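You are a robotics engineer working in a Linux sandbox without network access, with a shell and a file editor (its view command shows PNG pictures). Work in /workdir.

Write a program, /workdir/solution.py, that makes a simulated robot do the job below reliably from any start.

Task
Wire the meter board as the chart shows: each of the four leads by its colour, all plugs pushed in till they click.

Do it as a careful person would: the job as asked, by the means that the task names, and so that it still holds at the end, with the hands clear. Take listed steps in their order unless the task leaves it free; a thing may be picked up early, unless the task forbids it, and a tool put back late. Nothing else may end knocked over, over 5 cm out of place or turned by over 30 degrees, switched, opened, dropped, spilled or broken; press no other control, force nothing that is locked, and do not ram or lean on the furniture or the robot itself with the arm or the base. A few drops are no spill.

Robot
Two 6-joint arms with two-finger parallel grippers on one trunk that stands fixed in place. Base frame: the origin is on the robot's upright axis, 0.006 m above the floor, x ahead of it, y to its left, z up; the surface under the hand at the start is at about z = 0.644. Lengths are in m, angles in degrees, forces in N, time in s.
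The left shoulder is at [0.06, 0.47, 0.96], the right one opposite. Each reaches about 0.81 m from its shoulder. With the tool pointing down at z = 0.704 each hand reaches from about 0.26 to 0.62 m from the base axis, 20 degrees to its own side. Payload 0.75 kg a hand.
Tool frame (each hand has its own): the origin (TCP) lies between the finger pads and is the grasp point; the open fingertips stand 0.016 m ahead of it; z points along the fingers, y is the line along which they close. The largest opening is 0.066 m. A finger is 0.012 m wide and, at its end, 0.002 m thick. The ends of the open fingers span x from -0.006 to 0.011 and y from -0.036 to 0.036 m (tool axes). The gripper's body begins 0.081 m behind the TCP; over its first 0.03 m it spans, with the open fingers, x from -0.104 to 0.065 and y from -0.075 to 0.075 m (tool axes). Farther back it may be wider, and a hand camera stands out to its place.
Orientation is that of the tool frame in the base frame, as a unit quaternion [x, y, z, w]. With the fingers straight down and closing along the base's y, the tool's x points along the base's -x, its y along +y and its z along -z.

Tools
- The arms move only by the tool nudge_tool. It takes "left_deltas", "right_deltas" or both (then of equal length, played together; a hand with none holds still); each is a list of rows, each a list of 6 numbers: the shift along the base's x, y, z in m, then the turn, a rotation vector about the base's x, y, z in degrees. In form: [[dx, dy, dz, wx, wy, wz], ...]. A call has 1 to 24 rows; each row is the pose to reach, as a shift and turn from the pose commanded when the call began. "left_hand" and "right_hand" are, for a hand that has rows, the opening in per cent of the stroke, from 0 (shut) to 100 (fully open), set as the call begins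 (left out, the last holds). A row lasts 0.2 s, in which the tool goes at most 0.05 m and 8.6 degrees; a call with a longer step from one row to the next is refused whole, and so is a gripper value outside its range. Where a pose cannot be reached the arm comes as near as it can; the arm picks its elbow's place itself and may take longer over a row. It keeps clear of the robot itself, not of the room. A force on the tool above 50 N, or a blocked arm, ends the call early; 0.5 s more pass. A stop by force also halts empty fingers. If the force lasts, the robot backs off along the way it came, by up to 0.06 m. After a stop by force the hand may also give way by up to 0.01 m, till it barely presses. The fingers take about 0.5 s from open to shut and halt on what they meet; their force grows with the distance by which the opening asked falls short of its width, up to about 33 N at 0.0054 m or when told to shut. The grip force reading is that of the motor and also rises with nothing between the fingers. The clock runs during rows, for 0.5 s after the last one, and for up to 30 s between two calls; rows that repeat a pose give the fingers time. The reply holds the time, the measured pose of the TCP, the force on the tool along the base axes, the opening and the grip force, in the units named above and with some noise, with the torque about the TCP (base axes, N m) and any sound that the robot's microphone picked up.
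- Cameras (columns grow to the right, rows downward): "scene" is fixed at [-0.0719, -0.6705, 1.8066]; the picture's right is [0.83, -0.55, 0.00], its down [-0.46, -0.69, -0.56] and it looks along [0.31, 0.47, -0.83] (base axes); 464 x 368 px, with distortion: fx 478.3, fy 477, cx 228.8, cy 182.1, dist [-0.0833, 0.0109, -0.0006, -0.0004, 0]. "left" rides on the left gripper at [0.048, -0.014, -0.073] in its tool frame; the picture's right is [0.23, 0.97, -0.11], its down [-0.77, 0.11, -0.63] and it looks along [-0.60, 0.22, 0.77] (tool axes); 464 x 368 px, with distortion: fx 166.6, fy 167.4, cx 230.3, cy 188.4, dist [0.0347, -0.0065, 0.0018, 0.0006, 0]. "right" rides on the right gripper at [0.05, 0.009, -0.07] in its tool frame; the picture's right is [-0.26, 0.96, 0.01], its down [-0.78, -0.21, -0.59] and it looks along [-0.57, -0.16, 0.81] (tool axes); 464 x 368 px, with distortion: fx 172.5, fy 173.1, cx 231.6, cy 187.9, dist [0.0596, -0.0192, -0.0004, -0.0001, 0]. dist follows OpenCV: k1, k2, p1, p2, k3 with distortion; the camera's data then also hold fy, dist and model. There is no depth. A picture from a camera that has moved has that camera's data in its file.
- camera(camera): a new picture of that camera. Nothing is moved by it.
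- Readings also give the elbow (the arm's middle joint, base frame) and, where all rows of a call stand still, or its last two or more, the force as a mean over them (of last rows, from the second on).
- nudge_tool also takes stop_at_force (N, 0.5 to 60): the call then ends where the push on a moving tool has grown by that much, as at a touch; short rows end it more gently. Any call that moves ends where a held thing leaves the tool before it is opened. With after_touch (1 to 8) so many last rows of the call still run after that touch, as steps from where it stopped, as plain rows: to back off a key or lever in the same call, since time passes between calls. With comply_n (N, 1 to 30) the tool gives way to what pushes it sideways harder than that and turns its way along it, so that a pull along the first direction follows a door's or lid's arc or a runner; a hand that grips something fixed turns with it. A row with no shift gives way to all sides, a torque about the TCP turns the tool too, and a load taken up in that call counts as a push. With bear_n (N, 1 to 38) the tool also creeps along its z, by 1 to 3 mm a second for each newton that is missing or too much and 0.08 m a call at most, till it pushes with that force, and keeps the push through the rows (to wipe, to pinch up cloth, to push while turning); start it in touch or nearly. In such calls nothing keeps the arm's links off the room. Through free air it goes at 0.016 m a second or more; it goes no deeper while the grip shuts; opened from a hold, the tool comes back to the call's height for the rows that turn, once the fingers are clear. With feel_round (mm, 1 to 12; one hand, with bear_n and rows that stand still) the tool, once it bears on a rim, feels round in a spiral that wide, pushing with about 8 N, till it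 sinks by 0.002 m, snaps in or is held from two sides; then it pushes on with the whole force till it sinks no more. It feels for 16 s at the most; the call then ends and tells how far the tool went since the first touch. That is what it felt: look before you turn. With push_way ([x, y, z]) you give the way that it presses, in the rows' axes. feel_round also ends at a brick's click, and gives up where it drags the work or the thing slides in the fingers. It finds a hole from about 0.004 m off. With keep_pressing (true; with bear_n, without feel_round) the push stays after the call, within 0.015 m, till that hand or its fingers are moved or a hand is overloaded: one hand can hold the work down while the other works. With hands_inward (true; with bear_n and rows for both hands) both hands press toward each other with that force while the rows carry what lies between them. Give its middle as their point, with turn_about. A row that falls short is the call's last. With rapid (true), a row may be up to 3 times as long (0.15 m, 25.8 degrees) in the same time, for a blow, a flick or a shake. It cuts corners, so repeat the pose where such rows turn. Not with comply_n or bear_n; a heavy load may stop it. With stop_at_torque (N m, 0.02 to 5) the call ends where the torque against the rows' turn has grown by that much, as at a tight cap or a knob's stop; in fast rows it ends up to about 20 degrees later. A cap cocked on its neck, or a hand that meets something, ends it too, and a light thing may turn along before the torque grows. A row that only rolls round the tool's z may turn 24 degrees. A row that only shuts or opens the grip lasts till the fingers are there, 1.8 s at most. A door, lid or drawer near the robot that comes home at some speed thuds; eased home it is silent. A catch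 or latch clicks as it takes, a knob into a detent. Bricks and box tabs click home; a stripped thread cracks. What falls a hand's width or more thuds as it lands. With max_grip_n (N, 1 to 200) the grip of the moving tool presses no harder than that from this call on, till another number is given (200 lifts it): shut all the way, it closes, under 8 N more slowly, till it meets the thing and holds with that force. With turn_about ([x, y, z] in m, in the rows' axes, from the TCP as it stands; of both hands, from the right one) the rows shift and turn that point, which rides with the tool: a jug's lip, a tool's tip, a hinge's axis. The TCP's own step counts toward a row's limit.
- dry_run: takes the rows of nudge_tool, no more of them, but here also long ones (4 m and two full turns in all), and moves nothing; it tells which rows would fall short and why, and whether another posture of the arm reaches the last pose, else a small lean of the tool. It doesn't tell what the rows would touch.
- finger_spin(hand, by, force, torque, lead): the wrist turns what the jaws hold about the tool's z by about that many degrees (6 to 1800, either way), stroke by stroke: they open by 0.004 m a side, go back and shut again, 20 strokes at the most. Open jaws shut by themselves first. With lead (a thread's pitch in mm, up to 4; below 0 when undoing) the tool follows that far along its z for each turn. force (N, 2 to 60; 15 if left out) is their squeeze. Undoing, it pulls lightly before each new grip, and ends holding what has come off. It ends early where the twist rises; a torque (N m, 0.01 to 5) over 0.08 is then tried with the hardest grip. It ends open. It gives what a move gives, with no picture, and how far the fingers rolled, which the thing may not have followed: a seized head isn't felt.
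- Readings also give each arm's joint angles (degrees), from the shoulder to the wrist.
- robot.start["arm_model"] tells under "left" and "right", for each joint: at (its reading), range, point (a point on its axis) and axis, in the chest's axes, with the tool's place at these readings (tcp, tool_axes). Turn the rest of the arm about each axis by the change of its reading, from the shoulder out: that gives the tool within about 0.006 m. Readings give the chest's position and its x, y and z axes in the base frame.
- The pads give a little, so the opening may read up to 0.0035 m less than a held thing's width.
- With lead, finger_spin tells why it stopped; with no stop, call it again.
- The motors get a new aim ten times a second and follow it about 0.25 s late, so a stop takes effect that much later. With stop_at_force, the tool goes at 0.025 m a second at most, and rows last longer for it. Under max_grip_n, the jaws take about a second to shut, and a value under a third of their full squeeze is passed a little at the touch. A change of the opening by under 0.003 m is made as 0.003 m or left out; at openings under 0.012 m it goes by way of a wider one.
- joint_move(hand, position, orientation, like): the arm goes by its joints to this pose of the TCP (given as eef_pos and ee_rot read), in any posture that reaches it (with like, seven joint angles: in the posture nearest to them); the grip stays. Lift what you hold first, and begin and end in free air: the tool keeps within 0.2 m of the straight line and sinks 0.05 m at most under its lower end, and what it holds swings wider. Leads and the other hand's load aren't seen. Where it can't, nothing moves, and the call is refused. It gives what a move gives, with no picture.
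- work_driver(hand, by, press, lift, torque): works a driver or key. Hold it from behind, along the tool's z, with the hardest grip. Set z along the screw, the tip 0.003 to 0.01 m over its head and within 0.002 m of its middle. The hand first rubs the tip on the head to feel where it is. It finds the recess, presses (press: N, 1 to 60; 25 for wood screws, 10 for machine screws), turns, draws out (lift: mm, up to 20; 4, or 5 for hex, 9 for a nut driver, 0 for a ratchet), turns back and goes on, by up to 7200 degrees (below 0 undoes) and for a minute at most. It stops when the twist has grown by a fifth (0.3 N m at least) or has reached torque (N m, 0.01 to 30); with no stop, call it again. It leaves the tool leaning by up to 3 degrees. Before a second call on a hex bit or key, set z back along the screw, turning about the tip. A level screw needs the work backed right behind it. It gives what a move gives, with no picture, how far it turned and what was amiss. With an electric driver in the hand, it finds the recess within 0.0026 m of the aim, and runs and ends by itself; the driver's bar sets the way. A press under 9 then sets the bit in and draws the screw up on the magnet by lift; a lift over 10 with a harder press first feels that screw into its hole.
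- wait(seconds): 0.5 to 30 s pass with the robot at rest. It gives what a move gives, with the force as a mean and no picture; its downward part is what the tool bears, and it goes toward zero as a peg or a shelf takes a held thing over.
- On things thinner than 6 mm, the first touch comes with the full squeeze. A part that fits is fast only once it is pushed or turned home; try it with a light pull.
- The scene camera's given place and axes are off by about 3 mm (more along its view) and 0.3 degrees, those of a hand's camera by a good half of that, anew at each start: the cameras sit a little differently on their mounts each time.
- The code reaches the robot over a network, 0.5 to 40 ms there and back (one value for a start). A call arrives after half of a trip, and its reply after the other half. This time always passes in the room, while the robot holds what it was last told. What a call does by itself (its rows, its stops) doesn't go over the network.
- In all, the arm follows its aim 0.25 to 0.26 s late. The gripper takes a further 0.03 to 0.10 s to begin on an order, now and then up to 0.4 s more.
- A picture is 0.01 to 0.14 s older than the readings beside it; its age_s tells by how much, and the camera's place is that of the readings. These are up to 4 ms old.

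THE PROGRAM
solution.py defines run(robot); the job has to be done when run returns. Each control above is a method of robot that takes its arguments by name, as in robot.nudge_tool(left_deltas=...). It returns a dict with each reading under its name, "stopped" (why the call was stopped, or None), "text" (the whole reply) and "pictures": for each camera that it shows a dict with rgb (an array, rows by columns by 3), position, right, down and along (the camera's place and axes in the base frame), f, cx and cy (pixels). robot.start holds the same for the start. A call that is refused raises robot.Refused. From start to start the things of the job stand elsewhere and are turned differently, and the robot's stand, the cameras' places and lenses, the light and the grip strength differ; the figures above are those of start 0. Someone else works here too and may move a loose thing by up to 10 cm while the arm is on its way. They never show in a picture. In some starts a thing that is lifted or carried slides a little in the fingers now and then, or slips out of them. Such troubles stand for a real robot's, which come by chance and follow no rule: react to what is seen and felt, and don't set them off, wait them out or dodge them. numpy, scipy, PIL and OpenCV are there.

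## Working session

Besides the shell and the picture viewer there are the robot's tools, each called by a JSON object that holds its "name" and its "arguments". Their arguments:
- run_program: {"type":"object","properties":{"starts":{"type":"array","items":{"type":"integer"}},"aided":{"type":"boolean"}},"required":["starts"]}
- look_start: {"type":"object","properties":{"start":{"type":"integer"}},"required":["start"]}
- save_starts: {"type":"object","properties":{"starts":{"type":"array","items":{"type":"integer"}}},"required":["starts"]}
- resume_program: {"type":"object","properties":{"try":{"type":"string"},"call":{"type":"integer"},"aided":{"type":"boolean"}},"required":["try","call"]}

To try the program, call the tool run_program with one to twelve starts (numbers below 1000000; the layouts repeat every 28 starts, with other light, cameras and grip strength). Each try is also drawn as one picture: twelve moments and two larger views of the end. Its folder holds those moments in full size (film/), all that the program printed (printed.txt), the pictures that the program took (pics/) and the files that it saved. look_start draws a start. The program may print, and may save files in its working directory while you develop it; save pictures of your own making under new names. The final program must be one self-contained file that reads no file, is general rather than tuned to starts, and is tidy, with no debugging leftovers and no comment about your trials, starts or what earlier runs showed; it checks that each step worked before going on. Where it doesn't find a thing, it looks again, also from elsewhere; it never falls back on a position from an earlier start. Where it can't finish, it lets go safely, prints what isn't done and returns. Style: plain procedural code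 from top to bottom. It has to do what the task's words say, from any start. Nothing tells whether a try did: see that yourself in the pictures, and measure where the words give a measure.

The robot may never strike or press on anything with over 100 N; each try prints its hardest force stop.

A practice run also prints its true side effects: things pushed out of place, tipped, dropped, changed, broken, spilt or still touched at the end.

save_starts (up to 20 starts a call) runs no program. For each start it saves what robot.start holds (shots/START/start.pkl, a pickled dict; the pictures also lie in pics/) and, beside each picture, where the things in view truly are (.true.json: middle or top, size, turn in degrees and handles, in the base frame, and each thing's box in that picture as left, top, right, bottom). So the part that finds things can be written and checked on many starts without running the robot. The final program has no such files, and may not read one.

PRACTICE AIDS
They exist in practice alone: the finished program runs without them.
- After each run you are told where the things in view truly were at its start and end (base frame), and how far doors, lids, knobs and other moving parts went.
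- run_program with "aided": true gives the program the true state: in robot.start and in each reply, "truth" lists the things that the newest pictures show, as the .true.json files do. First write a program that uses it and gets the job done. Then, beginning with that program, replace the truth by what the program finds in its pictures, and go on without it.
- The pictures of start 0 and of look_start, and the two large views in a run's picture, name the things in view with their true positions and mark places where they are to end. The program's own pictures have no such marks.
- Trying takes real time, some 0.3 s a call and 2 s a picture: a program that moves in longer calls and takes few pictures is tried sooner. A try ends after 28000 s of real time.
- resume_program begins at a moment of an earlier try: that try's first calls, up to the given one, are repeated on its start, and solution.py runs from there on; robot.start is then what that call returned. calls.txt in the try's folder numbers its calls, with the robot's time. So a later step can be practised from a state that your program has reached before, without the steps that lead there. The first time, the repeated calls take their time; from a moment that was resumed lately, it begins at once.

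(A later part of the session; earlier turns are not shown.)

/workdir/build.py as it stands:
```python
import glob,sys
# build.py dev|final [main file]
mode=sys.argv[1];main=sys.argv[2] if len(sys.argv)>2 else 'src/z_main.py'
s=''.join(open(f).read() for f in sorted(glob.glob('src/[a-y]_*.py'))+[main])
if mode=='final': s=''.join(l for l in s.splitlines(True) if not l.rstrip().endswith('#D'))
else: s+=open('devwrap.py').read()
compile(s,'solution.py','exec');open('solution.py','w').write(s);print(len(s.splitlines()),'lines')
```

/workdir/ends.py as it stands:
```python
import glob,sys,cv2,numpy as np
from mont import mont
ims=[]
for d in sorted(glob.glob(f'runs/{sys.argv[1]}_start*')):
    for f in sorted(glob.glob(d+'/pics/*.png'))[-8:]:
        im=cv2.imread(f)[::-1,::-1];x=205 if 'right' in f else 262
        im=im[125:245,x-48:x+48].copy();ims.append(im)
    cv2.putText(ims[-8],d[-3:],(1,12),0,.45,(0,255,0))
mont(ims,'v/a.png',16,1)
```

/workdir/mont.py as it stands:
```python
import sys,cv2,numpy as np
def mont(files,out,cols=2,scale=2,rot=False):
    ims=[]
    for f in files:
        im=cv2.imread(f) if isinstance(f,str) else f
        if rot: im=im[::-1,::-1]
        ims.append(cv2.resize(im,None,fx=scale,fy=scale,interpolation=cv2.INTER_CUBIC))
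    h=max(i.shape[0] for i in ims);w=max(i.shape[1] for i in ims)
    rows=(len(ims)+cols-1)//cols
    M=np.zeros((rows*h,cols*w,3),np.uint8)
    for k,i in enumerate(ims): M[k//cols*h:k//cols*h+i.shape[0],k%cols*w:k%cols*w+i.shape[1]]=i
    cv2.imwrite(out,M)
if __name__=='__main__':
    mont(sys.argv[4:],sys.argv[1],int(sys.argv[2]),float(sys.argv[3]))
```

View /workdir/v/a.png

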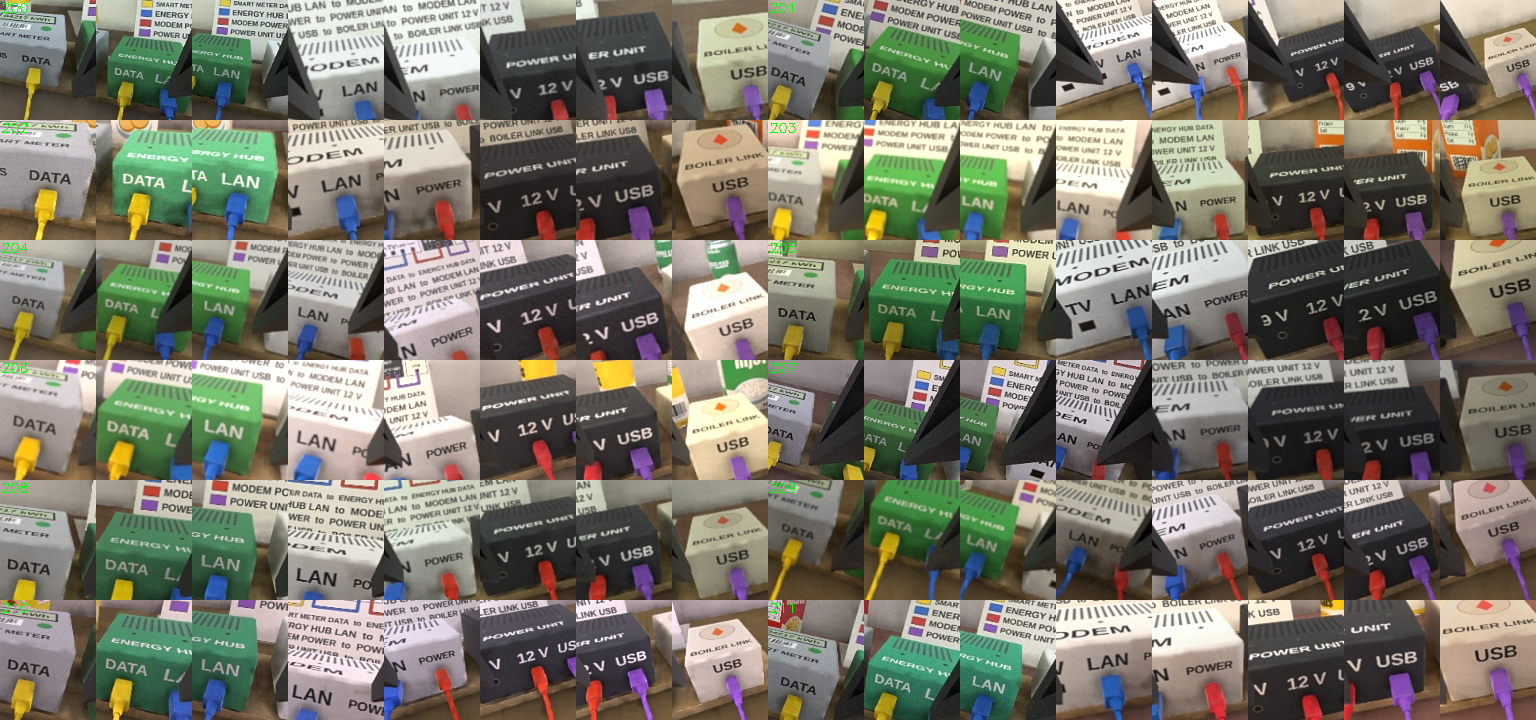

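{"name": "run_program", "arguments": {"starts": [212,213,214,215,216,217,218,219,220,221,222,223]}}

```text
start 212: the program ran to its end; ended at 335 s after 350 calls; force stops 0; side effects: none; picture: runs/022_start212/film.png
truly, at the start (base frame, m): yellow patch lead middle [0.279, 0.328, 0.747]; yellow network plug middle [0.36, 0.379, 0.751], turned -88.0 degrees; yellow network plug middle [0.395, 0.316, 0.751], turned -77.0 degrees; blue patch lead middle [0.325, 0.047, 0.747]; blue network plug middle [0.403, 0.12, 0.751], turned -60.0 degrees; blue network plug middle [0.44, 0.026, 0.751], turned -86.0 degrees; red patch lead middle [0.282, -0.018, 0.749]; red power plug middle [0.36, -0.062, 0.751], turned -161.0 degrees; red power plug middle [0.343, -0.099, 0.751], turned -114.0 degrees; purple patch lead middle [0.25, -0.263, 0.747]; purple usb plug middle [0.354, -0.255, 0.75], turned -135.0 degrees; purple small usb plug middle [0.321, -0.342, 0.75], turned -103.0 degrees; wiring chart middle [0.754, -0.016, 0.871], turned -94.0 degrees
truly, at the end (base frame, m): yellow patch lead middle [0.401, 0.284, 0.765]; yellow network plug middle [0.503, 0.321, 0.786], turned -94.0 degrees; yellow network plug middle [0.496, 0.232, 0.783], turned -95.0 degrees; blue patch lead middle [0.393, 0.109, 0.764]; blue network plug middle [0.491, 0.185, 0.783], turned -93.0 degrees; blue network plug middle [0.478, 0.016, 0.786], turned -95.0 degrees; red patch lead middle [0.374, -0.086, 0.766]; red power plug middle [0.473, -0.031, 0.786], turned -94.0 degrees; red power plug middle [0.463, -0.153, 0.786], turned -94.0 degrees; purple patch lead middle [0.362, -0.242, 0.766]; purple usb plug middle [0.458, -0.195, 0.786], turned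 -96.0 degrees; purple small usb plug middle [0.455, -0.29, 0.785], turned -94.0 degrees
All four leads are plugged in.

start 213: the program ran to its end; ended at 387 s after 409 calls; force stops 0; side effects: none; picture: runs/022_start213/film.png
truly, at the start (base frame, m): yellow patch lead middle [0.243, 0.238, 0.637]; yellow network plug middle [0.328, 0.325, 0.641], turned -71.0 degrees; yellow network plug middle [0.346, 0.189, 0.641], turned -84.0 degrees; blue patch lead middle [0.312, 0.108, 0.637]; blue network plug middle [0.41, 0.146, 0.641], turned -96.0 degrees; blue network plug middle [0.408, 0.042, 0.641], turned -106.0 degrees; red patch lead middle [0.31, -0.154, 0.637]; red power plug middle [0.395, -0.091, 0.641], turned -77.0 degrees; red power plug middle [0.414, -0.172, 0.641], turned -77.0 degrees; purple patch lead middle [0.223, -0.113, 0.637]; purple usb plug middle [0.325, -0.045, 0.64], turned -95.0 degrees; purple small usb plug middle [0.293, -0.23, 0.64], turned -133.0 degrees; wiring chart middle [0.675, 0.075, 0.758], turned -84.0 degrees; detergent beaker middle [0.607, -0.418, 0.686], turned -72.0 degrees
truly, at the end (base frame, m): yellow patch lead middle [0.318, 0.259, 0.653]; yellow network plug middle [0.409, 0.315, 0.669], turned -85.0 degrees; yellow network plug middle [0.42, 0.228, 0.671], turned -83.0 degrees; blue patch lead middle [0.345, 0.089, 0.652]; blue network plug middle [0.425, 0.182, 0.671], turned -83.0 degrees; blue network plug middle [0.444, 0.017, 0.67], turned -83.0 degrees; red patch lead middle [0.361, -0.099, 0.652]; red power plug middle [0.447, -0.029, 0.669], turned -84.0 degrees; red power plug middle [0.461, -0.148, 0.669], turned -84.0 degrees; purple patch lead middle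 [0.375, -0.247, 0.654]; purple usb plug middle [0.467, -0.189, 0.669], turned -84.0 degrees; purple small usb plug middle [0.471, -0.282, 0.673], turned -83.0 degrees; detergent beaker middle [0.607, -0.418, 0.686], turned -72.0 degrees
All four leads are plugged in.

start 214: the program ran to its end; ended at 378 s after 377 calls; force stops 0; side effects: none; picture: runs/022_start214/film.png
truly, at the start (base frame, m): yellow patch lead middle [0.238, 0.22, 0.651]; yellow network plug middle [0.346, 0.166, 0.655], turned -136.0 degrees; yellow network plug middle [0.264, 0.122, 0.655], turned -131.0 degrees; blue patch lead middle [0.217, -0.059, 0.651]; blue network plug middle [0.295, -0.004, 0.655], turned -93.0 degrees; blue network plug middle [0.318, -0.034, 0.655], turned -53.0 degrees; red patch lead middle [0.351, -0.118, 0.651]; red power plug middle [0.451, -0.109, 0.654], turned -105.0 degrees; red power plug middle [0.448, -0.164, 0.654], turned -101.0 degrees; purple patch lead middle [0.312, -0.262, 0.651]; purple usb plug middle [0.42, -0.277, 0.653], turned -148.0 degrees; purple small usb plug middle [0.337, -0.388, 0.653], turned -148.0 degrees; toilet roll middle [0.734, -0.37, 0.695], turned 161.0 degrees
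truly, at the end (base frame, m): yellow patch lead middle [0.334, 0.19, 0.666]; yellow network plug middle [0.43, 0.242, 0.683], turned -86.0 degrees; yellow network plug middle [0.438, 0.152, 0.685], turned -86.0 degrees; blue patch lead middle [0.357, 0.008, 0.665]; blue network plug middle [0.442, 0.104, 0.685], turned -84.0 degrees; blue network plug middle [0.457, -0.067, 0.683], turned -85.0 degrees; red patch lead middle [0.37, -0.187, 0.666]; red power plug middle [0.461, -0.115, 0.683], turned -85.0 degrees; red power plug middle [0.472, -0.239, 0.683], turned -85.0 degrees; purple patch lead middle [0.38, -0.344, 0.666]; purple usb plug middle [0.476, -0.281, 0.682], turned -84.0 degrees; purple small usb plug middle [0.479, -0.377, 0.684], turned -85.0 degrees
All four leads are plugged in.

start 215: the program ran to its end; ended at 373 s after 385 calls; force stops 0; side effects: none; picture: runs/022_start215/film.png
truly, at the start (base frame, m): yellow patch lead middle [0.31, 0.355, 0.795]; yellow network plug middle [0.409, 0.459, 0.799], turned -72.0 degrees; yellow network plug middle [0.412, 0.321, 0.799], turned -53.0 degrees; blue patch lead middle [0.384, 0.158, 0.795]; blue network plug middle [0.487, 0.249, 0.799], turned -72.0 degrees; blue network plug middle [0.495, 0.1, 0.799], turned -84.0 degrees; red patch lead middle [0.402, 0.014, 0.795]; red power plug middle [0.525, 0.051, 0.799], turned -88.0 degrees; red power plug middle [0.495, -0.051, 0.799], turned -101.0 degrees; purple patch lead middle [0.395, -0.296, 0.795]; purple usb plug middle [0.461, -0.162, 0.798], turned -38.0 degrees; purple small usb plug middle [0.487, -0.309, 0.798], turned -31.0 degrees
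truly, at the end (base frame, m): yellow patch lead middle [0.441, 0.346, 0.813]; yellow network plug middle [0.55, 0.397, 0.834], turned -90.0 degrees; yellow network plug middle [0.549, 0.298, 0.834], turned -90.0 degrees; blue patch lead middle [0.446, 0.155, 0.813]; blue network plug middle [0.548, 0.246, 0.834], turned -90.0 degrees; blue network plug middle [0.547, 0.061, 0.835], turned -90.0 degrees; red patch lead middle [0.439, -0.058, 0.814]; red power plug middle [0.544, 0.009, 0.835], turned -90.0 degrees; red power plug middle [0.543, -0.126, 0.835], turned -91.0 degrees; purple patch lead middle [0.439, -0.221, 0.814]; purple usb plug middle [0.542, -0.172, 0.835], turned -90.0 degrees; purple small usb plug middle [0.545, -0.276, 0.834], turned -89.0 degrees; food tin middle [0.528, 0.618, 0.847], turned -24.0 degrees; food tin middle [0.702, -0.432, 0.847], turned -72.0 degrees
All four leads are plugged in.

start 216: the program ran to its end; ended at 399 s after 394 calls; force stops 0; side effects: none; picture: runs/022_start216/film.png
truly, at the start (base frame, m): yellow patch lead middle [0.368, 0.341, 0.761]; yellow network plug middle [0.433, 0.443, 0.765], turned -66.0 degrees; yellow network plug middle [0.489, 0.314, 0.765], turned -78.0 degrees; blue patch lead middle [0.366, 0.221, 0.761]; blue network plug middle [0.487, 0.201, 0.765], turned -120.0 degrees; blue network plug middle [0.4, 0.119, 0.765], turned -151.0 degrees; red patch lead middle [0.316, 0.039, 0.761]; red power plug middle [0.394, 0.054, 0.764], turned -118.0 degrees; red power plug middle [0.432, 0.005, 0.764], turned -95.0 degrees; purple patch lead middle [0.296, -0.081, 0.761]; purple usb plug middle [0.403, -0.122, 0.763], turned -135.0 degrees; purple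 small usb plug middle [0.354, -0.129, 0.763], turned -89.0 degrees
truly, at the end (base frame, m): yellow patch lead middle [0.429, 0.309, 0.778]; yellow network plug middle [0.533, 0.35, 0.799], turned -95.0 degrees; yellow network plug middle [0.525, 0.259, 0.797], turned -95.0 degrees; blue patch lead middle [0.421, 0.128, 0.778]; blue network plug middle [0.521, 0.211, 0.797], turned -94.0 degrees; blue network plug middle [0.506, 0.04, 0.8], turned -95.0 degrees; red patch lead middle [0.399, -0.063, 0.78]; red power plug middle [0.5, -0.008, 0.8], turned -94.0 degrees; red power plug middle [0.49, -0.131, 0.8], turned -95.0 degrees; purple patch lead middle [0.387, -0.218, 0.778]; purple usb plug middle [0.486, -0.174, 0.799], turned -95.0 degrees; purple small usb plug middle [0.481, -0.27, 0.796], turned -95.0 degrees; food tin middle [0.618, -0.409, 0.811], turned 168.0 degrees
All four leads are plugged in.

start 217: the program ran to its end; ended at 392 s after 394 calls; force stops 0; side effects: none; picture: runs/022_start217/film.png
truly, at the start (base frame, m): yellow patch lead middle [0.339, 0.322, 0.744]; yellow network plug middle [0.429, 0.361, 0.748], turned -111.0 degrees; yellow network plug middle [0.444, 0.291, 0.748], turned -75.0 degrees; blue patch lead middle [0.352, 0.107, 0.744]; blue network plug middle [0.4, 0.205, 0.748], turned -50.0 degrees; blue network plug middle [0.455, 0.14, 0.748], turned -50.0 degrees; red patch lead middle [0.314, 0.093, 0.745]; red power plug middle [0.396, 0.147, 0.748], turned -110.0 degrees; red power plug middle [0.419, 0.015, 0.748], turned -110.0 degrees; purple patch lead middle [0.387, -0.179, 0.744]; purple usb plug middle [0.406, -0.056, 0.747], turned -25.0 degrees; purple small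 usb plug middle [0.478, -0.147, 0.747], turned -27.0 degrees
truly, at the end (base frame, m): yellow patch lead middle [0.389, 0.339, 0.762]; yellow network plug middle [0.481, 0.397, 0.783], turned -84.0 degrees; yellow network plug middle [0.489, 0.308, 0.78], turned -84.0 degrees; blue patch lead middle [0.412, 0.169, 0.762]; blue network plug middle [0.495, 0.262, 0.78], turned -84.0 degrees; blue network plug middle [0.511, 0.094, 0.783], turned -85.0 degrees; red patch lead middle [0.427, -0.027, 0.764]; red power plug middle [0.514, 0.047, 0.783], turned -84.0 degrees; red power plug middle [0.526, -0.074, 0.783], turned -84.0 degrees; purple patch lead middle [0.442, -0.169, 0.762]; purple usb plug middle [0.529, -0.115, 0.783], turned -85.0 degrees
All four leads are plugged in.

start 218: the program ran to its end; ended at 409 s after 392 calls; force stops 0; side effects: none; picture: runs/022_start218/film.png
truly, at the start (base frame, m): yellow patch lead middle [0.287, 0.149, 0.709]; yellow network plug middle [0.312, 0.25, 0.711], turned -33.0 degrees; yellow network plug middle [0.364, 0.217, 0.712], turned -32.0 degrees; blue patch lead middle [0.364, 0.112, 0.707]; blue network plug middle [0.473, 0.093, 0.711], turned -112.0 degrees; blue network plug middle [0.439, 0.069, 0.711], turned -96.0 degrees; red patch lead middle [0.357, -0.062, 0.707]; red power plug middle [0.374, 0.04, 0.711], turned -39.0 degrees; red power plug middle [0.451, -0.009, 0.711], turned -22.0 degrees; purple patch lead middle [0.318, -0.147, 0.709]; purple usb plug middle [0.418, -0.167, 0.71], turned -158.0 degrees; purple small usb plug middle [0.344, -0.259, 0.71], turned -120.0 degrees
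truly, at the end (base frame, m): yellow patch lead middle [0.43, 0.239, 0.724]; yellow network plug middle [0.527, 0.281, 0.743], turned -92.0 degrees; yellow network plug middle [0.525, 0.194, 0.742], turned -91.0 degrees; blue patch lead middle [0.429, 0.067, 0.723]; blue network plug middle [0.523, 0.147, 0.742], turned -90.0 degrees; blue network plug middle [0.517, -0.018, 0.742], turned -93.0 degrees; red patch lead middle [0.42, -0.116, 0.723]; red power plug middle [0.514, -0.065, 0.742], turned -91.0 degrees; red power plug middle [0.51, -0.184, 0.743], turned -92.0 degrees; purple patch lead middle [0.413, -0.265, 0.724]; purple usb plug middle [0.508, -0.226, 0.743], turned -93.0 degrees; purple small usb plug middle [0.504, -0.318, 0.741], turned -92.0 degrees; food carton middle [0.514, 0.516, 0.791], turned 31.0 degrees
All four leads are plugged in.

start 219: the program ran to its end; ended at 427 s after 418 calls; force stops 0; side effects: none; picture: runs/022_start219/film.png
truly, at the start (base frame, m): yellow patch lead middle [0.232, 0.189, 0.661]; yellow network plug middle [0.298, 0.257, 0.671], turned -82.0 degrees; yellow network plug middle [0.355, 0.148, 0.671], turned -107.0 degrees; blue patch lead middle [0.375, 0.033, 0.667]; blue network plug middle [0.474, -0.009, 0.671], turned -149.0 degrees; blue network plug middle [0.382, -0.089, 0.671], turned -153.0 degrees; red patch lead middle [0.38, -0.092, 0.668]; red power plug middle [0.484, -0.097, 0.67], turned -116.0 degrees; red power plug middle [0.449, -0.173, 0.67], turned -115.0 degrees; purple patch lead middle [0.31, -0.198, 0.667]; purple usb plug middle [0.383, -0.274, 0.669], turned -131.0 degrees; purple small usb plug middle [0.323, -0.292, 0.669], turned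 -152.0 degrees; food carton middle [0.773, 0.244, 0.751], turned 31.0 degrees; wiring chart middle [0.735, -0.14, 0.793], turned -98.0 degrees
truly, at the end (base frame, m): yellow patch lead middle [0.421, 0.159, 0.683]; yellow network plug middle [0.523, 0.198, 0.7], turned -96.0 degrees; yellow network plug middle [0.514, 0.11, 0.701], turned -96.0 degrees; blue patch lead middle [0.41, -0.015, 0.682]; blue network plug middle [0.509, 0.064, 0.701], turned -95.0 degrees; blue network plug middle [0.493, -0.104, 0.7], turned -96.0 degrees; red patch lead middle [0.388, -0.197, 0.683]; red power plug middle [0.487, -0.15, 0.7], turned -96.0 degrees; red power plug middle [0.475, -0.27, 0.7], turned -96.0 degrees; purple patch lead middle [0.373, -0.342, 0.682]; purple usb plug middle [0.47, -0.312, 0.7], turned -96.0 degrees; purple small usb plug middle [0.462, -0.405, 0.699], turned -96.0 degrees; preserving jar middle [0.581, -0.564, 0.729], turned 53.0 degrees; food tin middle [0.668, -0.458, 0.711], turned 62.0 degrees
All four leads are plugged in.

start 220: the program ran to its end; ended at 360 s after 383 calls; force stops 0; side effects: none; picture: runs/022_start220/film.png
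truly, at the start (base frame, m): yellow patch lead middle [0.311, 0.124, 0.645]; yellow network plug middle [0.329, 0.249, 0.649], turned -32.0 degrees; yellow network plug middle [0.43, 0.13, 0.649], turned -52.0 degrees; blue patch lead middle [0.312, -0.042, 0.647]; blue network plug middle [0.403, 0.033, 0.649], turned -65.0 degrees; blue network plug middle [0.397, -0.042, 0.649], turned -43.0 degrees; red patch lead middle [0.286, -0.146, 0.646]; red power plug middle [0.314, -0.047, 0.65], turned -65.0 degrees; red power plug middle [0.412, -0.138, 0.649], turned -66.0 degrees; purple patch lead middle [0.318, -0.285, 0.645]; purple usb plug middle [0.408, -0.213, 0.648], turned -93.0 degrees; purple small usb plug middle [0.411, -0.369, 0.648], turned -109.0 degrees; wiring chart middle [0.685, 0.088, 0.754], turned -85.0 degrees
truly, at the end (base frame, m): yellow patch lead middle [0.354, 0.205, 0.66]; yellow network plug middle [0.448, 0.253, 0.677], turned -86.0 degrees; yellow network plug middle [0.454, 0.165, 0.679], turned -86.0 degrees; blue patch lead middle [0.372, 0.032, 0.662]; blue network plug middle [0.458, 0.119, 0.679], turned -86.0 degrees; blue network plug middle [0.469, -0.047, 0.677], turned -86.0 degrees; red patch lead middle [0.381, -0.164, 0.66]; red power plug middle [0.47, -0.093, 0.677], turned -86.0 degrees; red power plug middle [0.48, -0.213, 0.677], turned -86.0 degrees; purple patch lead middle [0.394, -0.312, 0.661]; purple usb plug middle [0.482, -0.255, 0.677], turned -86.0 degrees; purple small usb plug middle [0.491, -0.347, 0.677], turned -86.0 degrees
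All four leads are plugged in.

start 221: the program ran to its end; ended at 392 s after 388 calls; force stops 0; side effects: none; picture: runs/022_start221/film.png
truly, at the start (base frame, m): yellow patch lead middle [0.414, 0.459, 0.707]; yellow network plug middle [0.514, 0.503, 0.711], turned -98.0 degrees; yellow network plug middle [0.516, 0.382, 0.711], turned -111.0 degrees; blue patch lead middle [0.37, 0.234, 0.707]; blue network plug middle [0.436, 0.216, 0.711], turned -161.0 degrees; blue network plug middle [0.462, 0.144, 0.711], turned -127.0 degrees; red patch lead middle [0.328, 0.124, 0.707]; red power plug middle [0.456, 0.106, 0.711], turned -113.0 degrees; red power plug middle [0.368, 0.031, 0.711], turned -120.0 degrees; purple patch lead middle [0.421, -0.277, 0.707]; purple usb plug middle [0.491, -0.191, 0.71], turned -31.0 degrees; purple small usb plug middle [0.49, -0.231, 0.709], turned -19.0 degrees
truly, at the end (base frame, m): yellow patch lead middle [0.431, 0.356, 0.723]; yellow network plug middle [0.53, 0.404, 0.742], turned -90.0 degrees; yellow network plug middle [0.534, 0.311, 0.743], turned -88.0 degrees; blue patch lead middle [0.444, 0.17, 0.723]; blue network plug middle [0.536, 0.263, 0.743], turned -88.0 degrees; blue network plug middle [0.542, 0.089, 0.742], turned -88.0 degrees; red patch lead middle [0.446, -0.025, 0.723]; red power plug middle [0.541, 0.04, 0.742], turned -88.0 degrees; red power plug middle [0.546, -0.086, 0.742], turned -88.0 degrees; purple patch lead middle [0.449, -0.167, 0.724]; purple usb plug middle [0.547, -0.129, 0.742], turned -88.0 degrees; purple small usb plug middle [0.547, -0.226, 0.742], turned -89.0 degrees; food tin middle [0.681, -0.373, 0.758], turned 96.0 degrees
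All four leads are plugged in.

start 222: the program ran to its end; ended at 380 s after 385 calls; force stops 0; side effects: none; picture: runs/022_start222/film.png
truly, at the start (base frame, m): yellow patch lead middle [0.285, 0.284, 0.666]; yellow network plug middle [0.376, 0.346, 0.669], turned -70.0 degrees; yellow network plug middle [0.38, 0.288, 0.669], turned -49.0 degrees; blue patch lead middle [0.281, 0.182, 0.666]; blue network plug middle [0.395, 0.148, 0.669], turned -114.0 degrees; blue network plug middle [0.331, 0.103, 0.669], turned -119.0 degrees; red patch lead middle [0.333, 0.027, 0.665]; red power plug middle [0.428, 0.004, 0.669], turned -144.0 degrees; red power plug middle [0.388, -0.075, 0.669], turned -143.0 degrees; purple patch lead middle [0.222, -0.19, 0.665]; purple usb plug middle [0.325, -0.196, 0.668], turned -117.0 degrees; purple small usb plug middle [0.307, -0.231, 0.668], turned -88.0 degrees; detergent beaker middle [0.765, 0.28, 0.715], turned -2.0 degrees; wiring chart middle [0.701, -0.043, 0.793], turned -91.0 degrees
truly, at the end (base frame, m): yellow patch lead middle [0.367, 0.297, 0.681]; yellow network plug middle [0.467, 0.334, 0.699], turned -92.0 degrees; yellow network plug middle [0.464, 0.245, 0.7], turned -92.0 degrees; blue patch lead middle [0.367, 0.117, 0.681]; blue network plug middle [0.462, 0.198, 0.7], turned -92.0 degrees; blue network plug middle [0.456, 0.029, 0.699], turned -92.0 degrees; red patch lead middle [0.355, -0.084, 0.682]; red power plug middle [0.452, -0.018, 0.699], turned -92.0 degrees; red power plug middle [0.447, -0.14, 0.699], turned -92.0 degrees; purple patch lead middle [0.345, -0.224, 0.681]; purple usb plug middle [0.445, -0.182, 0.699], turned -93.0 degrees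; purple small usb plug middle [0.438, -0.276, 0.698], turned -92.0 degrees
All four leads are plugged in.

start 223: the program ran to its end; ended at 393 s after 385 calls; force stops 0; side effects: none; picture: runs/022_start223/film.png
truly, at the start (base frame, m): yellow patch lead middle [0.303, 0.422, 0.727]; yellow network plug middle [0.436, 0.457, 0.731], turned -93.0 degrees; yellow network plug middle [0.372, 0.313, 0.731], turned -115.0 degrees; blue patch lead middle [0.323, 0.081, 0.727]; blue network plug middle [0.368, 0.181, 0.731], turned -66.0 degrees; blue network plug middle [0.466, 0.09, 0.731], turned -59.0 degrees; red patch lead middle [0.272, 0.005, 0.728]; red power plug middle [0.344, 0.106, 0.731], turned -81.0 degrees; red power plug middle [0.403, -0.074, 0.731], turned -112.0 degrees; purple patch lead middle [0.294, -0.235, 0.727]; purple usb plug middle [0.396, -0.17, 0.73], turned -80.0 degrees; purple small usb plug middle [0.407, -0.27, 0.729], turned -87.0 degrees; food tin middle [0.731, 0.379, 0.779], turned -67.0 degrees
truly, at the end (base frame, m): yellow patch lead middle [0.401, 0.351, 0.743]; yellow network plug middle [0.51, 0.394, 0.762], turned -91.0 degrees; yellow network plug middle [0.509, 0.295, 0.764], turned -90.0 degrees; blue patch lead middle [0.407, 0.152, 0.743]; blue network plug middle [0.51, 0.243, 0.765], turned -90.0 degrees; blue network plug middle [0.509, 0.055, 0.763], turned -90.0 degrees; red patch lead middle [0.401, -0.071, 0.744]; red power plug middle [0.507, 0.002, 0.763], turned -89.0 degrees; red power plug middle [0.506, -0.133, 0.762], turned -91.0 degrees; purple patch lead middle [0.399, -0.234, 0.743]; purple usb plug middle [0.506, -0.179, 0.762], turned -90.0 degrees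; purple small usb plug middle [0.504, -0.284, 0.763], turned -90.0 degrees
All four leads are plugged in.
```

```bash
cd /workdir && sed -i 's/im\[125:245/im[150:270/' ends.py && python3 ends.py 022 && echo ok
```

```text
ok
```

{"name": "run_program", "arguments": {"starts": [224,225,226,227]}}

```text
start 224: the program ran to its end; ended at 518 s after 546 calls; force stops 0; side effects: none; picture: runs/023_start224/film.png
truly, at the start (base frame, m): yellow patch lead middle [0.305, 0.216, 0.647]; yellow network plug middle [0.385, 0.275, 0.651], turned -76.0 degrees; yellow network plug middle [0.408, 0.228, 0.651], turned -65.0 degrees; blue patch lead middle [0.309, 0.04, 0.647]; blue network plug middle [0.385, 0.108, 0.651], turned -66.0 degrees; blue network plug middle [0.405, 0.059, 0.651], turned -83.0 degrees; red patch lead middle [0.289, -0.009, 0.649]; red power plug middle [0.395, -0.033, 0.65], turned -150.0 degrees; red power plug middle [0.341, -0.083, 0.65], turned -107.0 degrees; purple patch lead middle [0.29, -0.354, 0.647]; purple usb plug middle [0.341, -0.238, 0.649], turned -33.0 degrees; purple small usb plug middle [0.387, -0.359, 0.65], turned -49.0 degrees; wiring chart middle [0.703, -0.194, 0.766], turned -94.0 degrees
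truly, at the end (base frame, m): yellow patch lead middle [0.373, 0.162, 0.662]; yellow network plug middle [0.472, 0.204, 0.679], turned -92.0 degrees; yellow network plug middle [0.469, 0.116, 0.681], turned -92.0 degrees; blue patch lead middle [0.378, -0.026, 0.664]; blue network plug middle [0.467, 0.069, 0.681], turned -90.0 degrees; blue network plug middle [0.462, -0.097, 0.679], turned -92.0 degrees; red patch lead middle [0.364, -0.208, 0.661]; red power plug middle [0.459, -0.143, 0.679], turned -92.0 degrees; red power plug middle [0.455, -0.263, 0.679], turned -91.0 degrees; purple patch lead middle [0.359, -0.345, 0.662]; purple usb plug middle [0.453, -0.305, 0.678], turned -91.0 degrees; purple small usb plug middle [0.452, -0.397, 0.681], turned -91.0 degrees
All four leads are plugged in.

start 225: the program ran to its end; ended at 419 s after 413 calls; force stops 0; side effects: none; picture: runs/023_start225/film.png
truly, at the start (base frame, m): yellow patch lead middle [0.303, 0.204, 0.771]; yellow network plug middle [0.406, 0.276, 0.775], turned -81.0 degrees; yellow network plug middle [0.422, 0.174, 0.775], turned -62.0 degrees; blue patch lead middle [0.35, 0.148, 0.77]; blue network plug middle [0.468, 0.204, 0.775], turned -106.0 degrees; blue network plug middle [0.458, 0.099, 0.775], turned -91.0 degrees; red patch lead middle [0.294, -0.051, 0.77]; red power plug middle [0.399, 0.02, 0.774], turned -52.0 degrees; red power plug middle [0.405, -0.084, 0.774], turned -77.0 degrees; purple patch lead middle [0.338, -0.302, 0.77]; purple usb plug middle [0.478, -0.26, 0.773], turned -88.0 degrees; purple small usb plug middle [0.382, -0.436, 0.773], turned -143.0 degrees
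truly, at the end (base frame, m): yellow patch lead middle [0.43, 0.258, 0.789]; yellow network plug middle [0.541, 0.309, 0.808], turned -88.0 degrees; yellow network plug middle [0.544, 0.206, 0.81], turned -85.0 degrees; blue patch lead middle [0.507, 0.109, 0.804]; blue network plug middle [0.547, 0.154, 0.81], turned -88.0 degrees; blue network plug middle [0.555, -0.04, 0.808], turned -90.0 degrees; red patch lead middle [0.451, -0.16, 0.787]; red power plug middle [0.561, -0.234, 0.808], turned -88.0 degrees; purple patch lead middle [0.457, -0.341, 0.787]; purple usb plug middle [0.563, -0.282, 0.807], turned -88.0 degrees; purple small usb plug middle [0.57, -0.39, 0.807], turned -88.0 degrees
All four leads are plugged in.

start 226: the program ran to its end; ended at 380 s after 381 calls; force stops 0; side effects: none; picture: runs/023_start226/film.png
truly, at the start (base frame, m): yellow patch lead middle [0.282, 0.273, 0.777]; yellow network plug middle [0.383, 0.316, 0.782], turned -106.0 degrees; yellow network plug middle [0.396, 0.235, 0.782], turned -86.0 degrees; blue patch lead middle [0.281, -0.051, 0.778]; blue network plug middle [0.373, 0.026, 0.782], turned -40.0 degrees; blue network plug middle [0.363, -0.026, 0.782], turned -29.0 degrees; red patch lead middle [0.393, -0.149, 0.778]; red power plug middle [0.518, -0.186, 0.782], turned -128.0 degrees; red power plug middle [0.436, -0.22, 0.782], turned -79.0 degrees; purple patch lead middle [0.29, -0.263, 0.778]; purple usb plug middle [0.429, -0.275, 0.781], turned -110.0 degrees; purple small usb plug middle [0.322, -0.366, 0.78], turned -114.0 degrees
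truly, at the end (base frame, m): yellow patch lead middle [0.451, 0.213, 0.795]; yellow network plug middle [0.559, 0.264, 0.817], turned -91.0 degrees; yellow network plug middle [0.557, 0.167, 0.816], turned -92.0 degrees; blue patch lead middle [0.453, 0.034, 0.796]; blue network plug middle [0.555, 0.115, 0.816], turned -91.0 degrees; blue network plug middle [0.548, -0.069, 0.817], turned -92.0 degrees; red patch lead middle [0.439, -0.175, 0.796]; red power plug middle [0.543, -0.12, 0.817], turned -92.0 degrees; red power plug middle [0.54, -0.253, 0.817], turned -91.0 degrees; purple patch lead middle [0.433, -0.341, 0.795]; purple usb plug middle [0.538, -0.299, 0.816], turned -92.0 degrees; purple small usb plug middle [0.536, -0.402, 0.814], turned -92.0 degrees; food tin middle [0.626, -0.587, 0.835], turned 82.0 degrees
All four leads are plugged in.

start 227: the program ran to its end; ended at 415 s after 426 calls; force stops 0; side effects: none; picture: runs/023_start227/film.png
truly, at the start (base frame, m): yellow patch lead middle [0.326, 0.233, 0.708]; yellow network plug middle [0.435, 0.26, 0.713], turned -94.0 degrees; yellow network plug middle [0.435, 0.18, 0.713], turned -115.0 degrees; blue patch lead middle [0.378, -0.127, 0.711]; blue network plug middle [0.392, 0.0, 0.713], turned -16.0 degrees; blue network plug middle [0.456, -0.053, 0.713], turned -20.0 degrees; red patch lead middle [0.358, -0.174, 0.708]; red power plug middle [0.486, -0.193, 0.712], turned -110.0 degrees; red power plug middle [0.436, -0.221, 0.712], turned -97.0 degrees; purple patch lead middle [0.312, -0.36, 0.708]; purple usb plug middle [0.395, -0.315, 0.711], turned -48.0 degrees; purple small usb plug middle [0.434, -0.355, 0.711], turned -78.0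 degrees
truly, at the end (base frame, m): yellow patch lead middle [0.376, 0.194, 0.724]; yellow network plug middle [0.48, 0.255, 0.743], turned -86.0 degrees; yellow network plug middle [0.487, 0.157, 0.746], turned -86.0 degrees; blue patch lead middle [0.396, 0.005, 0.725]; blue network plug middle [0.491, 0.104, 0.746], turned -84.0 degrees; blue network plug middle [0.505, -0.082, 0.744], turned -86.0 degrees; red patch lead middle [0.406, -0.208, 0.724]; red power plug middle [0.507, -0.134, 0.744], turned -86.0 degrees; red power plug middle [0.515, -0.268, 0.743], turned -86.0 degrees; purple patch lead middle [0.415, -0.363, 0.726]; purple usb plug middle [0.52, -0.315, 0.744], turned -85.0 degrees; purple small usb plug middle [0.521, -0.419, 0.747], turned -86.0 degrees
All four leads are plugged in.
```

```bash
cd /workdir && python3 ends.py '02[23]' && python3 - <<'E'
import glob,cv2
from mont import mont
ims=[cv2.imread(sorted(glob.glob(f'runs/023_start{s}/film/*.png'))[-1]) for s in (224,225)]
ims=[cv2.resize(i,(464,368)) for i in ims]+[cv2.imread(sorted(glob.glob('runs/023_start225/pics/*.png'))[-4])[::-1,::-1].copy()]
mont(ims,'v/b.png',3,1)
fs=sorted(glob.glob('runs/023_start224/pics/*.png'));fs=[f for f in fs if 105<int(f.split('/')[-1][:3])];print(len(fs));ims=[]
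for f in fs[:-8]:
    im=cv2.imread(f)[::-1,::-1][100:320,120:340].copy();cv2.putText(im,f.split('/')[-1][:5],(2,20),0,.7,(0,255,0),2);ims.append(im)
mont(ims,'v/c.png',12,.6)
E
```

```text
67
```

View /workdir/v/a.png

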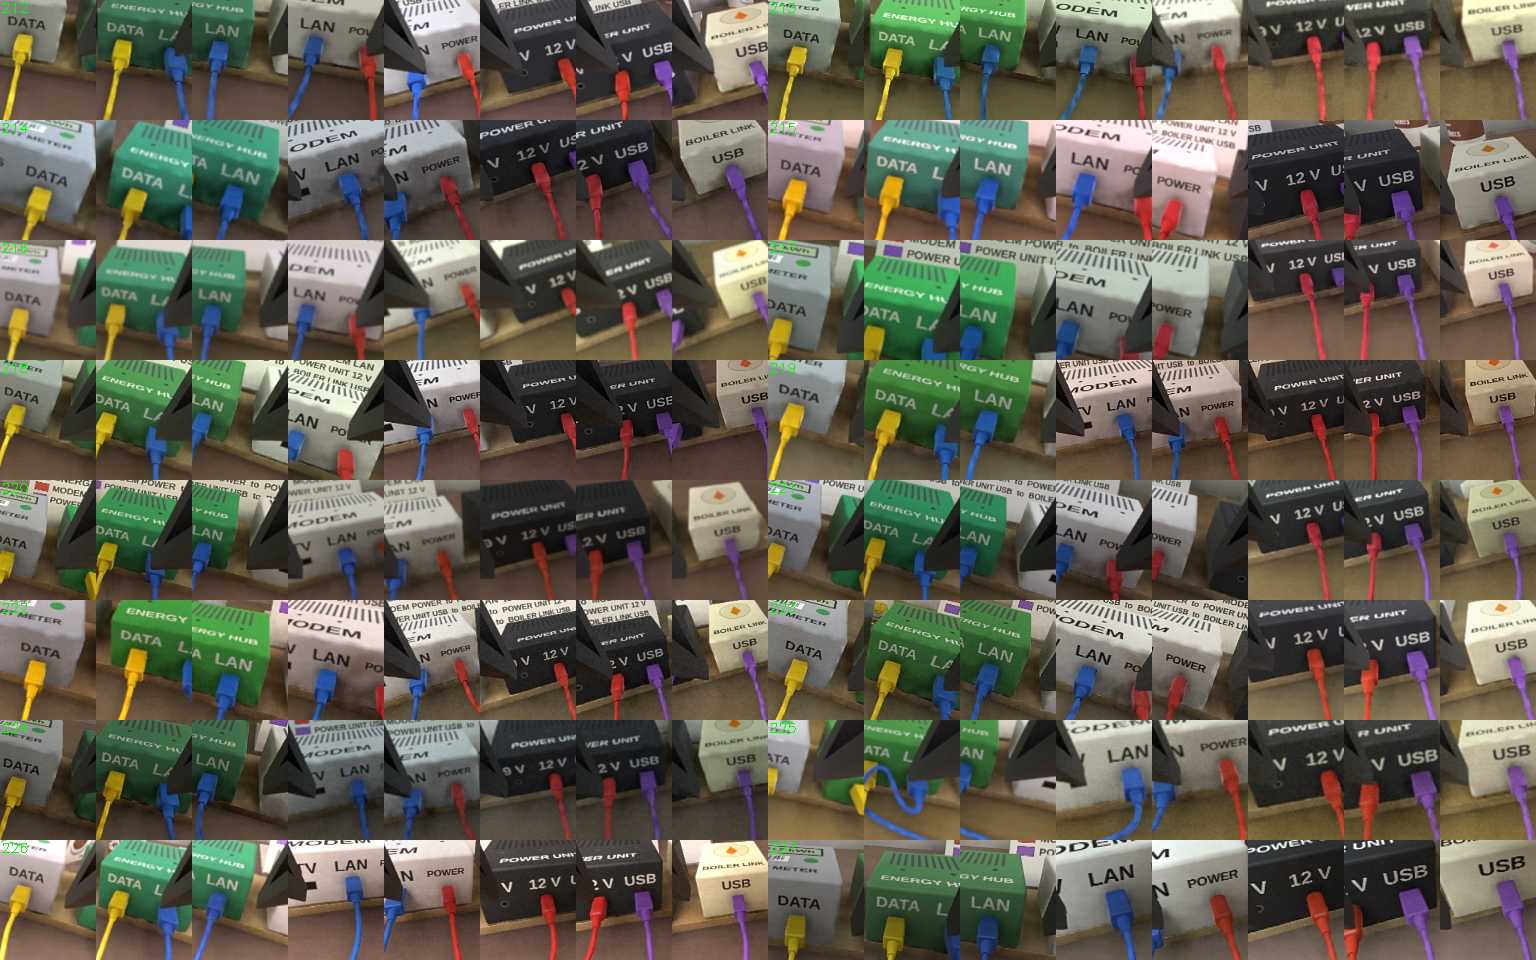

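View /workdir/v/b.png

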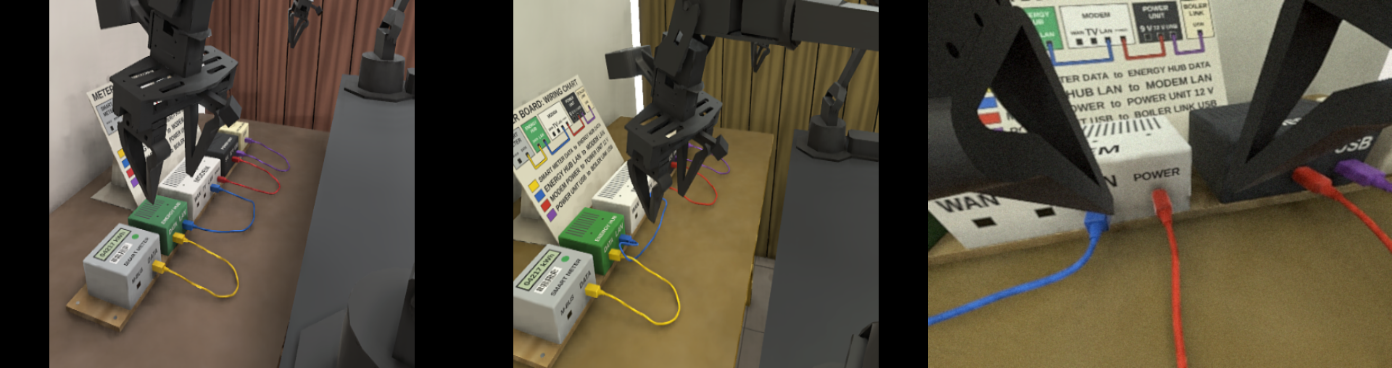

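View /workdir/v/c.png

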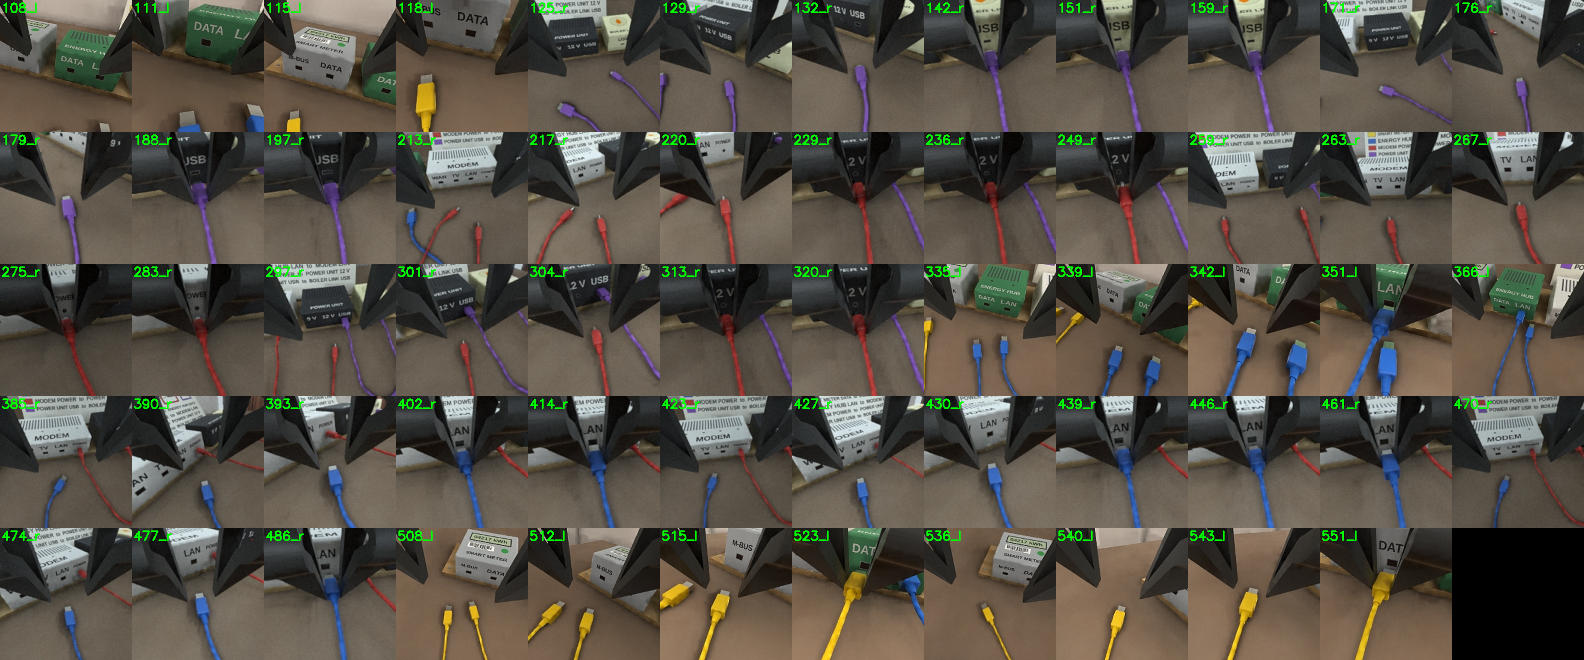

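```bash
cd /workdir && cmp solution.py final_v1.py && rm -rf src_v4 && cp -r src src_v4 && python3 build.py dev
```

```text
1623 lines
```

{"name": "run_program", "arguments": {"starts": [224,200,205], "aided": true}}

```text
start 224: the program ran to its end; ended at 571 s after 592 calls; force stops 0; side effects: none; picture: runs/024_start224/film.png
truly, at the start (base frame, m): yellow patch lead middle [0.305, 0.216, 0.647]; yellow network plug middle [0.385, 0.275, 0.651], turned -76.0 degrees; yellow network plug middle [0.408, 0.228, 0.651], turned -65.0 degrees; blue patch lead middle [0.309, 0.04, 0.647]; blue network plug middle [0.385, 0.108, 0.651], turned -66.0 degrees; blue network plug middle [0.405, 0.059, 0.651], turned -83.0 degrees; red patch lead middle [0.289, -0.009, 0.649]; red power plug middle [0.395, -0.033, 0.65], turned -150.0 degrees; red power plug middle [0.341, -0.083, 0.65], turned -107.0 degrees; purple patch lead middle [0.29, -0.354, 0.647]; purple usb plug middle [0.341, -0.238, 0.649], turned -33.0 degrees; purple small usb plug middle [0.387, -0.359, 0.65], turned -49.0 degrees; wiring chart middle [0.703, -0.194, 0.766], turned -94.0 degrees
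truly, at the end (base frame, m): yellow patch lead middle [0.372, 0.162, 0.666]; yellow network plug middle [0.471, 0.204, 0.679], turned -92.0 degrees; yellow network plug middle [0.469, 0.116, 0.681], turned -92.0 degrees; blue patch lead middle [0.375, -0.018, 0.663]; blue network plug middle [0.467, 0.07, 0.681], turned -91.0 degrees; blue network plug middle [0.462, -0.096, 0.679], turned -92.0 degrees; red patch lead middle [0.364, -0.208, 0.662]; red power plug middle [0.459, -0.142, 0.679], turned -92.0 degrees; red power plug middle [0.455, -0.263, 0.679], turned -92.0 degrees; purple patch lead middle [0.358, -0.347, 0.662]; purple usb plug middle [0.453, -0.305, 0.679], turned -88.0 degrees; purple small usb plug middle [0.452, -0.397, 0.68], turned -92.0 degrees
All four leads are plugged in.

start 200: the program ran to its end; ended at 426 s after 426 calls; force stops 0; side effects: none; picture: runs/024_start200/film.png
truly, at the start (base frame, m): yellow patch lead middle [0.35, 0.343, 0.653]; yellow network plug middle [0.457, 0.388, 0.657], turned -83.0 degrees; yellow network plug middle [0.441, 0.298, 0.657], turned -91.0 degrees; blue patch lead middle [0.317, 0.111, 0.653]; blue network plug middle [0.389, 0.077, 0.657], turned -156.0 degrees; blue network plug middle [0.4, 0.037, 0.657], turned -116.0 degrees; red patch lead middle [0.38, -0.095, 0.653]; red power plug middle [0.412, 0.006, 0.657], turned -41.0 degrees; red power plug middle [0.446, -0.032, 0.657], turned -12.0 degrees; purple patch lead middle [0.335, -0.247, 0.653]; purple usb plug middle [0.451, -0.211, 0.656], turned -77.0 degrees; purple small usb plug middle [0.405, -0.285, 0.656], turned -74.0 degrees; wiring chart middle [0.744, 0.011, 0.775], turned -83.0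 degrees
truly, at the end (base frame, m): yellow patch lead middle [0.374, 0.208, 0.668]; yellow network plug middle [0.469, 0.255, 0.686], turned -89.0 degrees; yellow network plug middle [0.472, 0.167, 0.687], turned -88.0 degrees; blue patch lead middle [0.386, 0.037, 0.668]; blue network plug middle [0.473, 0.121, 0.687], turned -88.0 degrees; blue network plug middle [0.479, -0.046, 0.685], turned -88.0 degrees; red patch lead middle [0.386, -0.155, 0.668]; red power plug middle [0.478, -0.092, 0.685], turned -88.0 degrees; red power plug middle [0.482, -0.212, 0.686], turned -88.0 degrees; purple patch lead middle [0.393, -0.299, 0.669]; purple usb plug middle [0.484, -0.253, 0.686], turned -88.0 degrees; purple small usb plug middle [0.49, -0.346, 0.688], turned -88.0 degrees
All four leads are plugged in.

start 205: the program ran to its end; ended at 515 s after 519 calls; force stops 0; side effects: none; picture: runs/024_start205/film.png
truly, at the start (base frame, m): yellow patch lead middle [0.325, 0.211, 0.745]; yellow network plug middle [0.421, 0.19, 0.749], turned -124.0 degrees; yellow network plug middle [0.413, 0.157, 0.749], turned -98.0 degrees; blue patch lead middle [0.315, 0.038, 0.745]; blue network plug middle [0.398, 0.122, 0.749], turned -73.0 degrees; blue network plug middle [0.421, 0.002, 0.749], turned -60.0 degrees; red patch lead middle [0.273, -0.094, 0.745]; red power plug middle [0.369, -0.08, 0.749], turned -110.0 degrees; red power plug middle [0.367, -0.105, 0.749], turned -68.0 degrees; purple patch lead middle [0.339, -0.346, 0.745]; purple usb plug middle [0.329, -0.241, 0.748], turned -24.0 degrees; purple small usb plug middle [0.426, -0.272, 0.748], turned -30.0 degrees
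truly, at the end (base frame, m): yellow patch lead middle [0.396, 0.215, 0.763]; yellow network plug middle [0.497, 0.254, 0.783], turned -93.0 degrees; yellow network plug middle [0.492, 0.165, 0.781], turned -93.0 degrees; blue patch lead middle [0.396, 0.042, 0.762]; blue network plug middle [0.491, 0.117, 0.781], turned -92.0 degrees; blue network plug middle [0.484, -0.052, 0.783], turned -92.0 degrees; red patch lead middle [0.382, -0.157, 0.762]; red power plug middle [0.48, -0.099, 0.783], turned -92.0 degrees; red power plug middle [0.474, -0.221, 0.783], turned -93.0 degrees; purple patch lead middle [0.376, -0.308, 0.764]; purple usb plug middle [0.472, -0.264, 0.783], turned -92.0 degrees; purple small usb plug middle [0.469, -0.358, 0.783], turned -93.0 degrees; food tin middle [0.659, -0.441, 0.799], turned -176.0 degrees
All four leads are plugged in.
```

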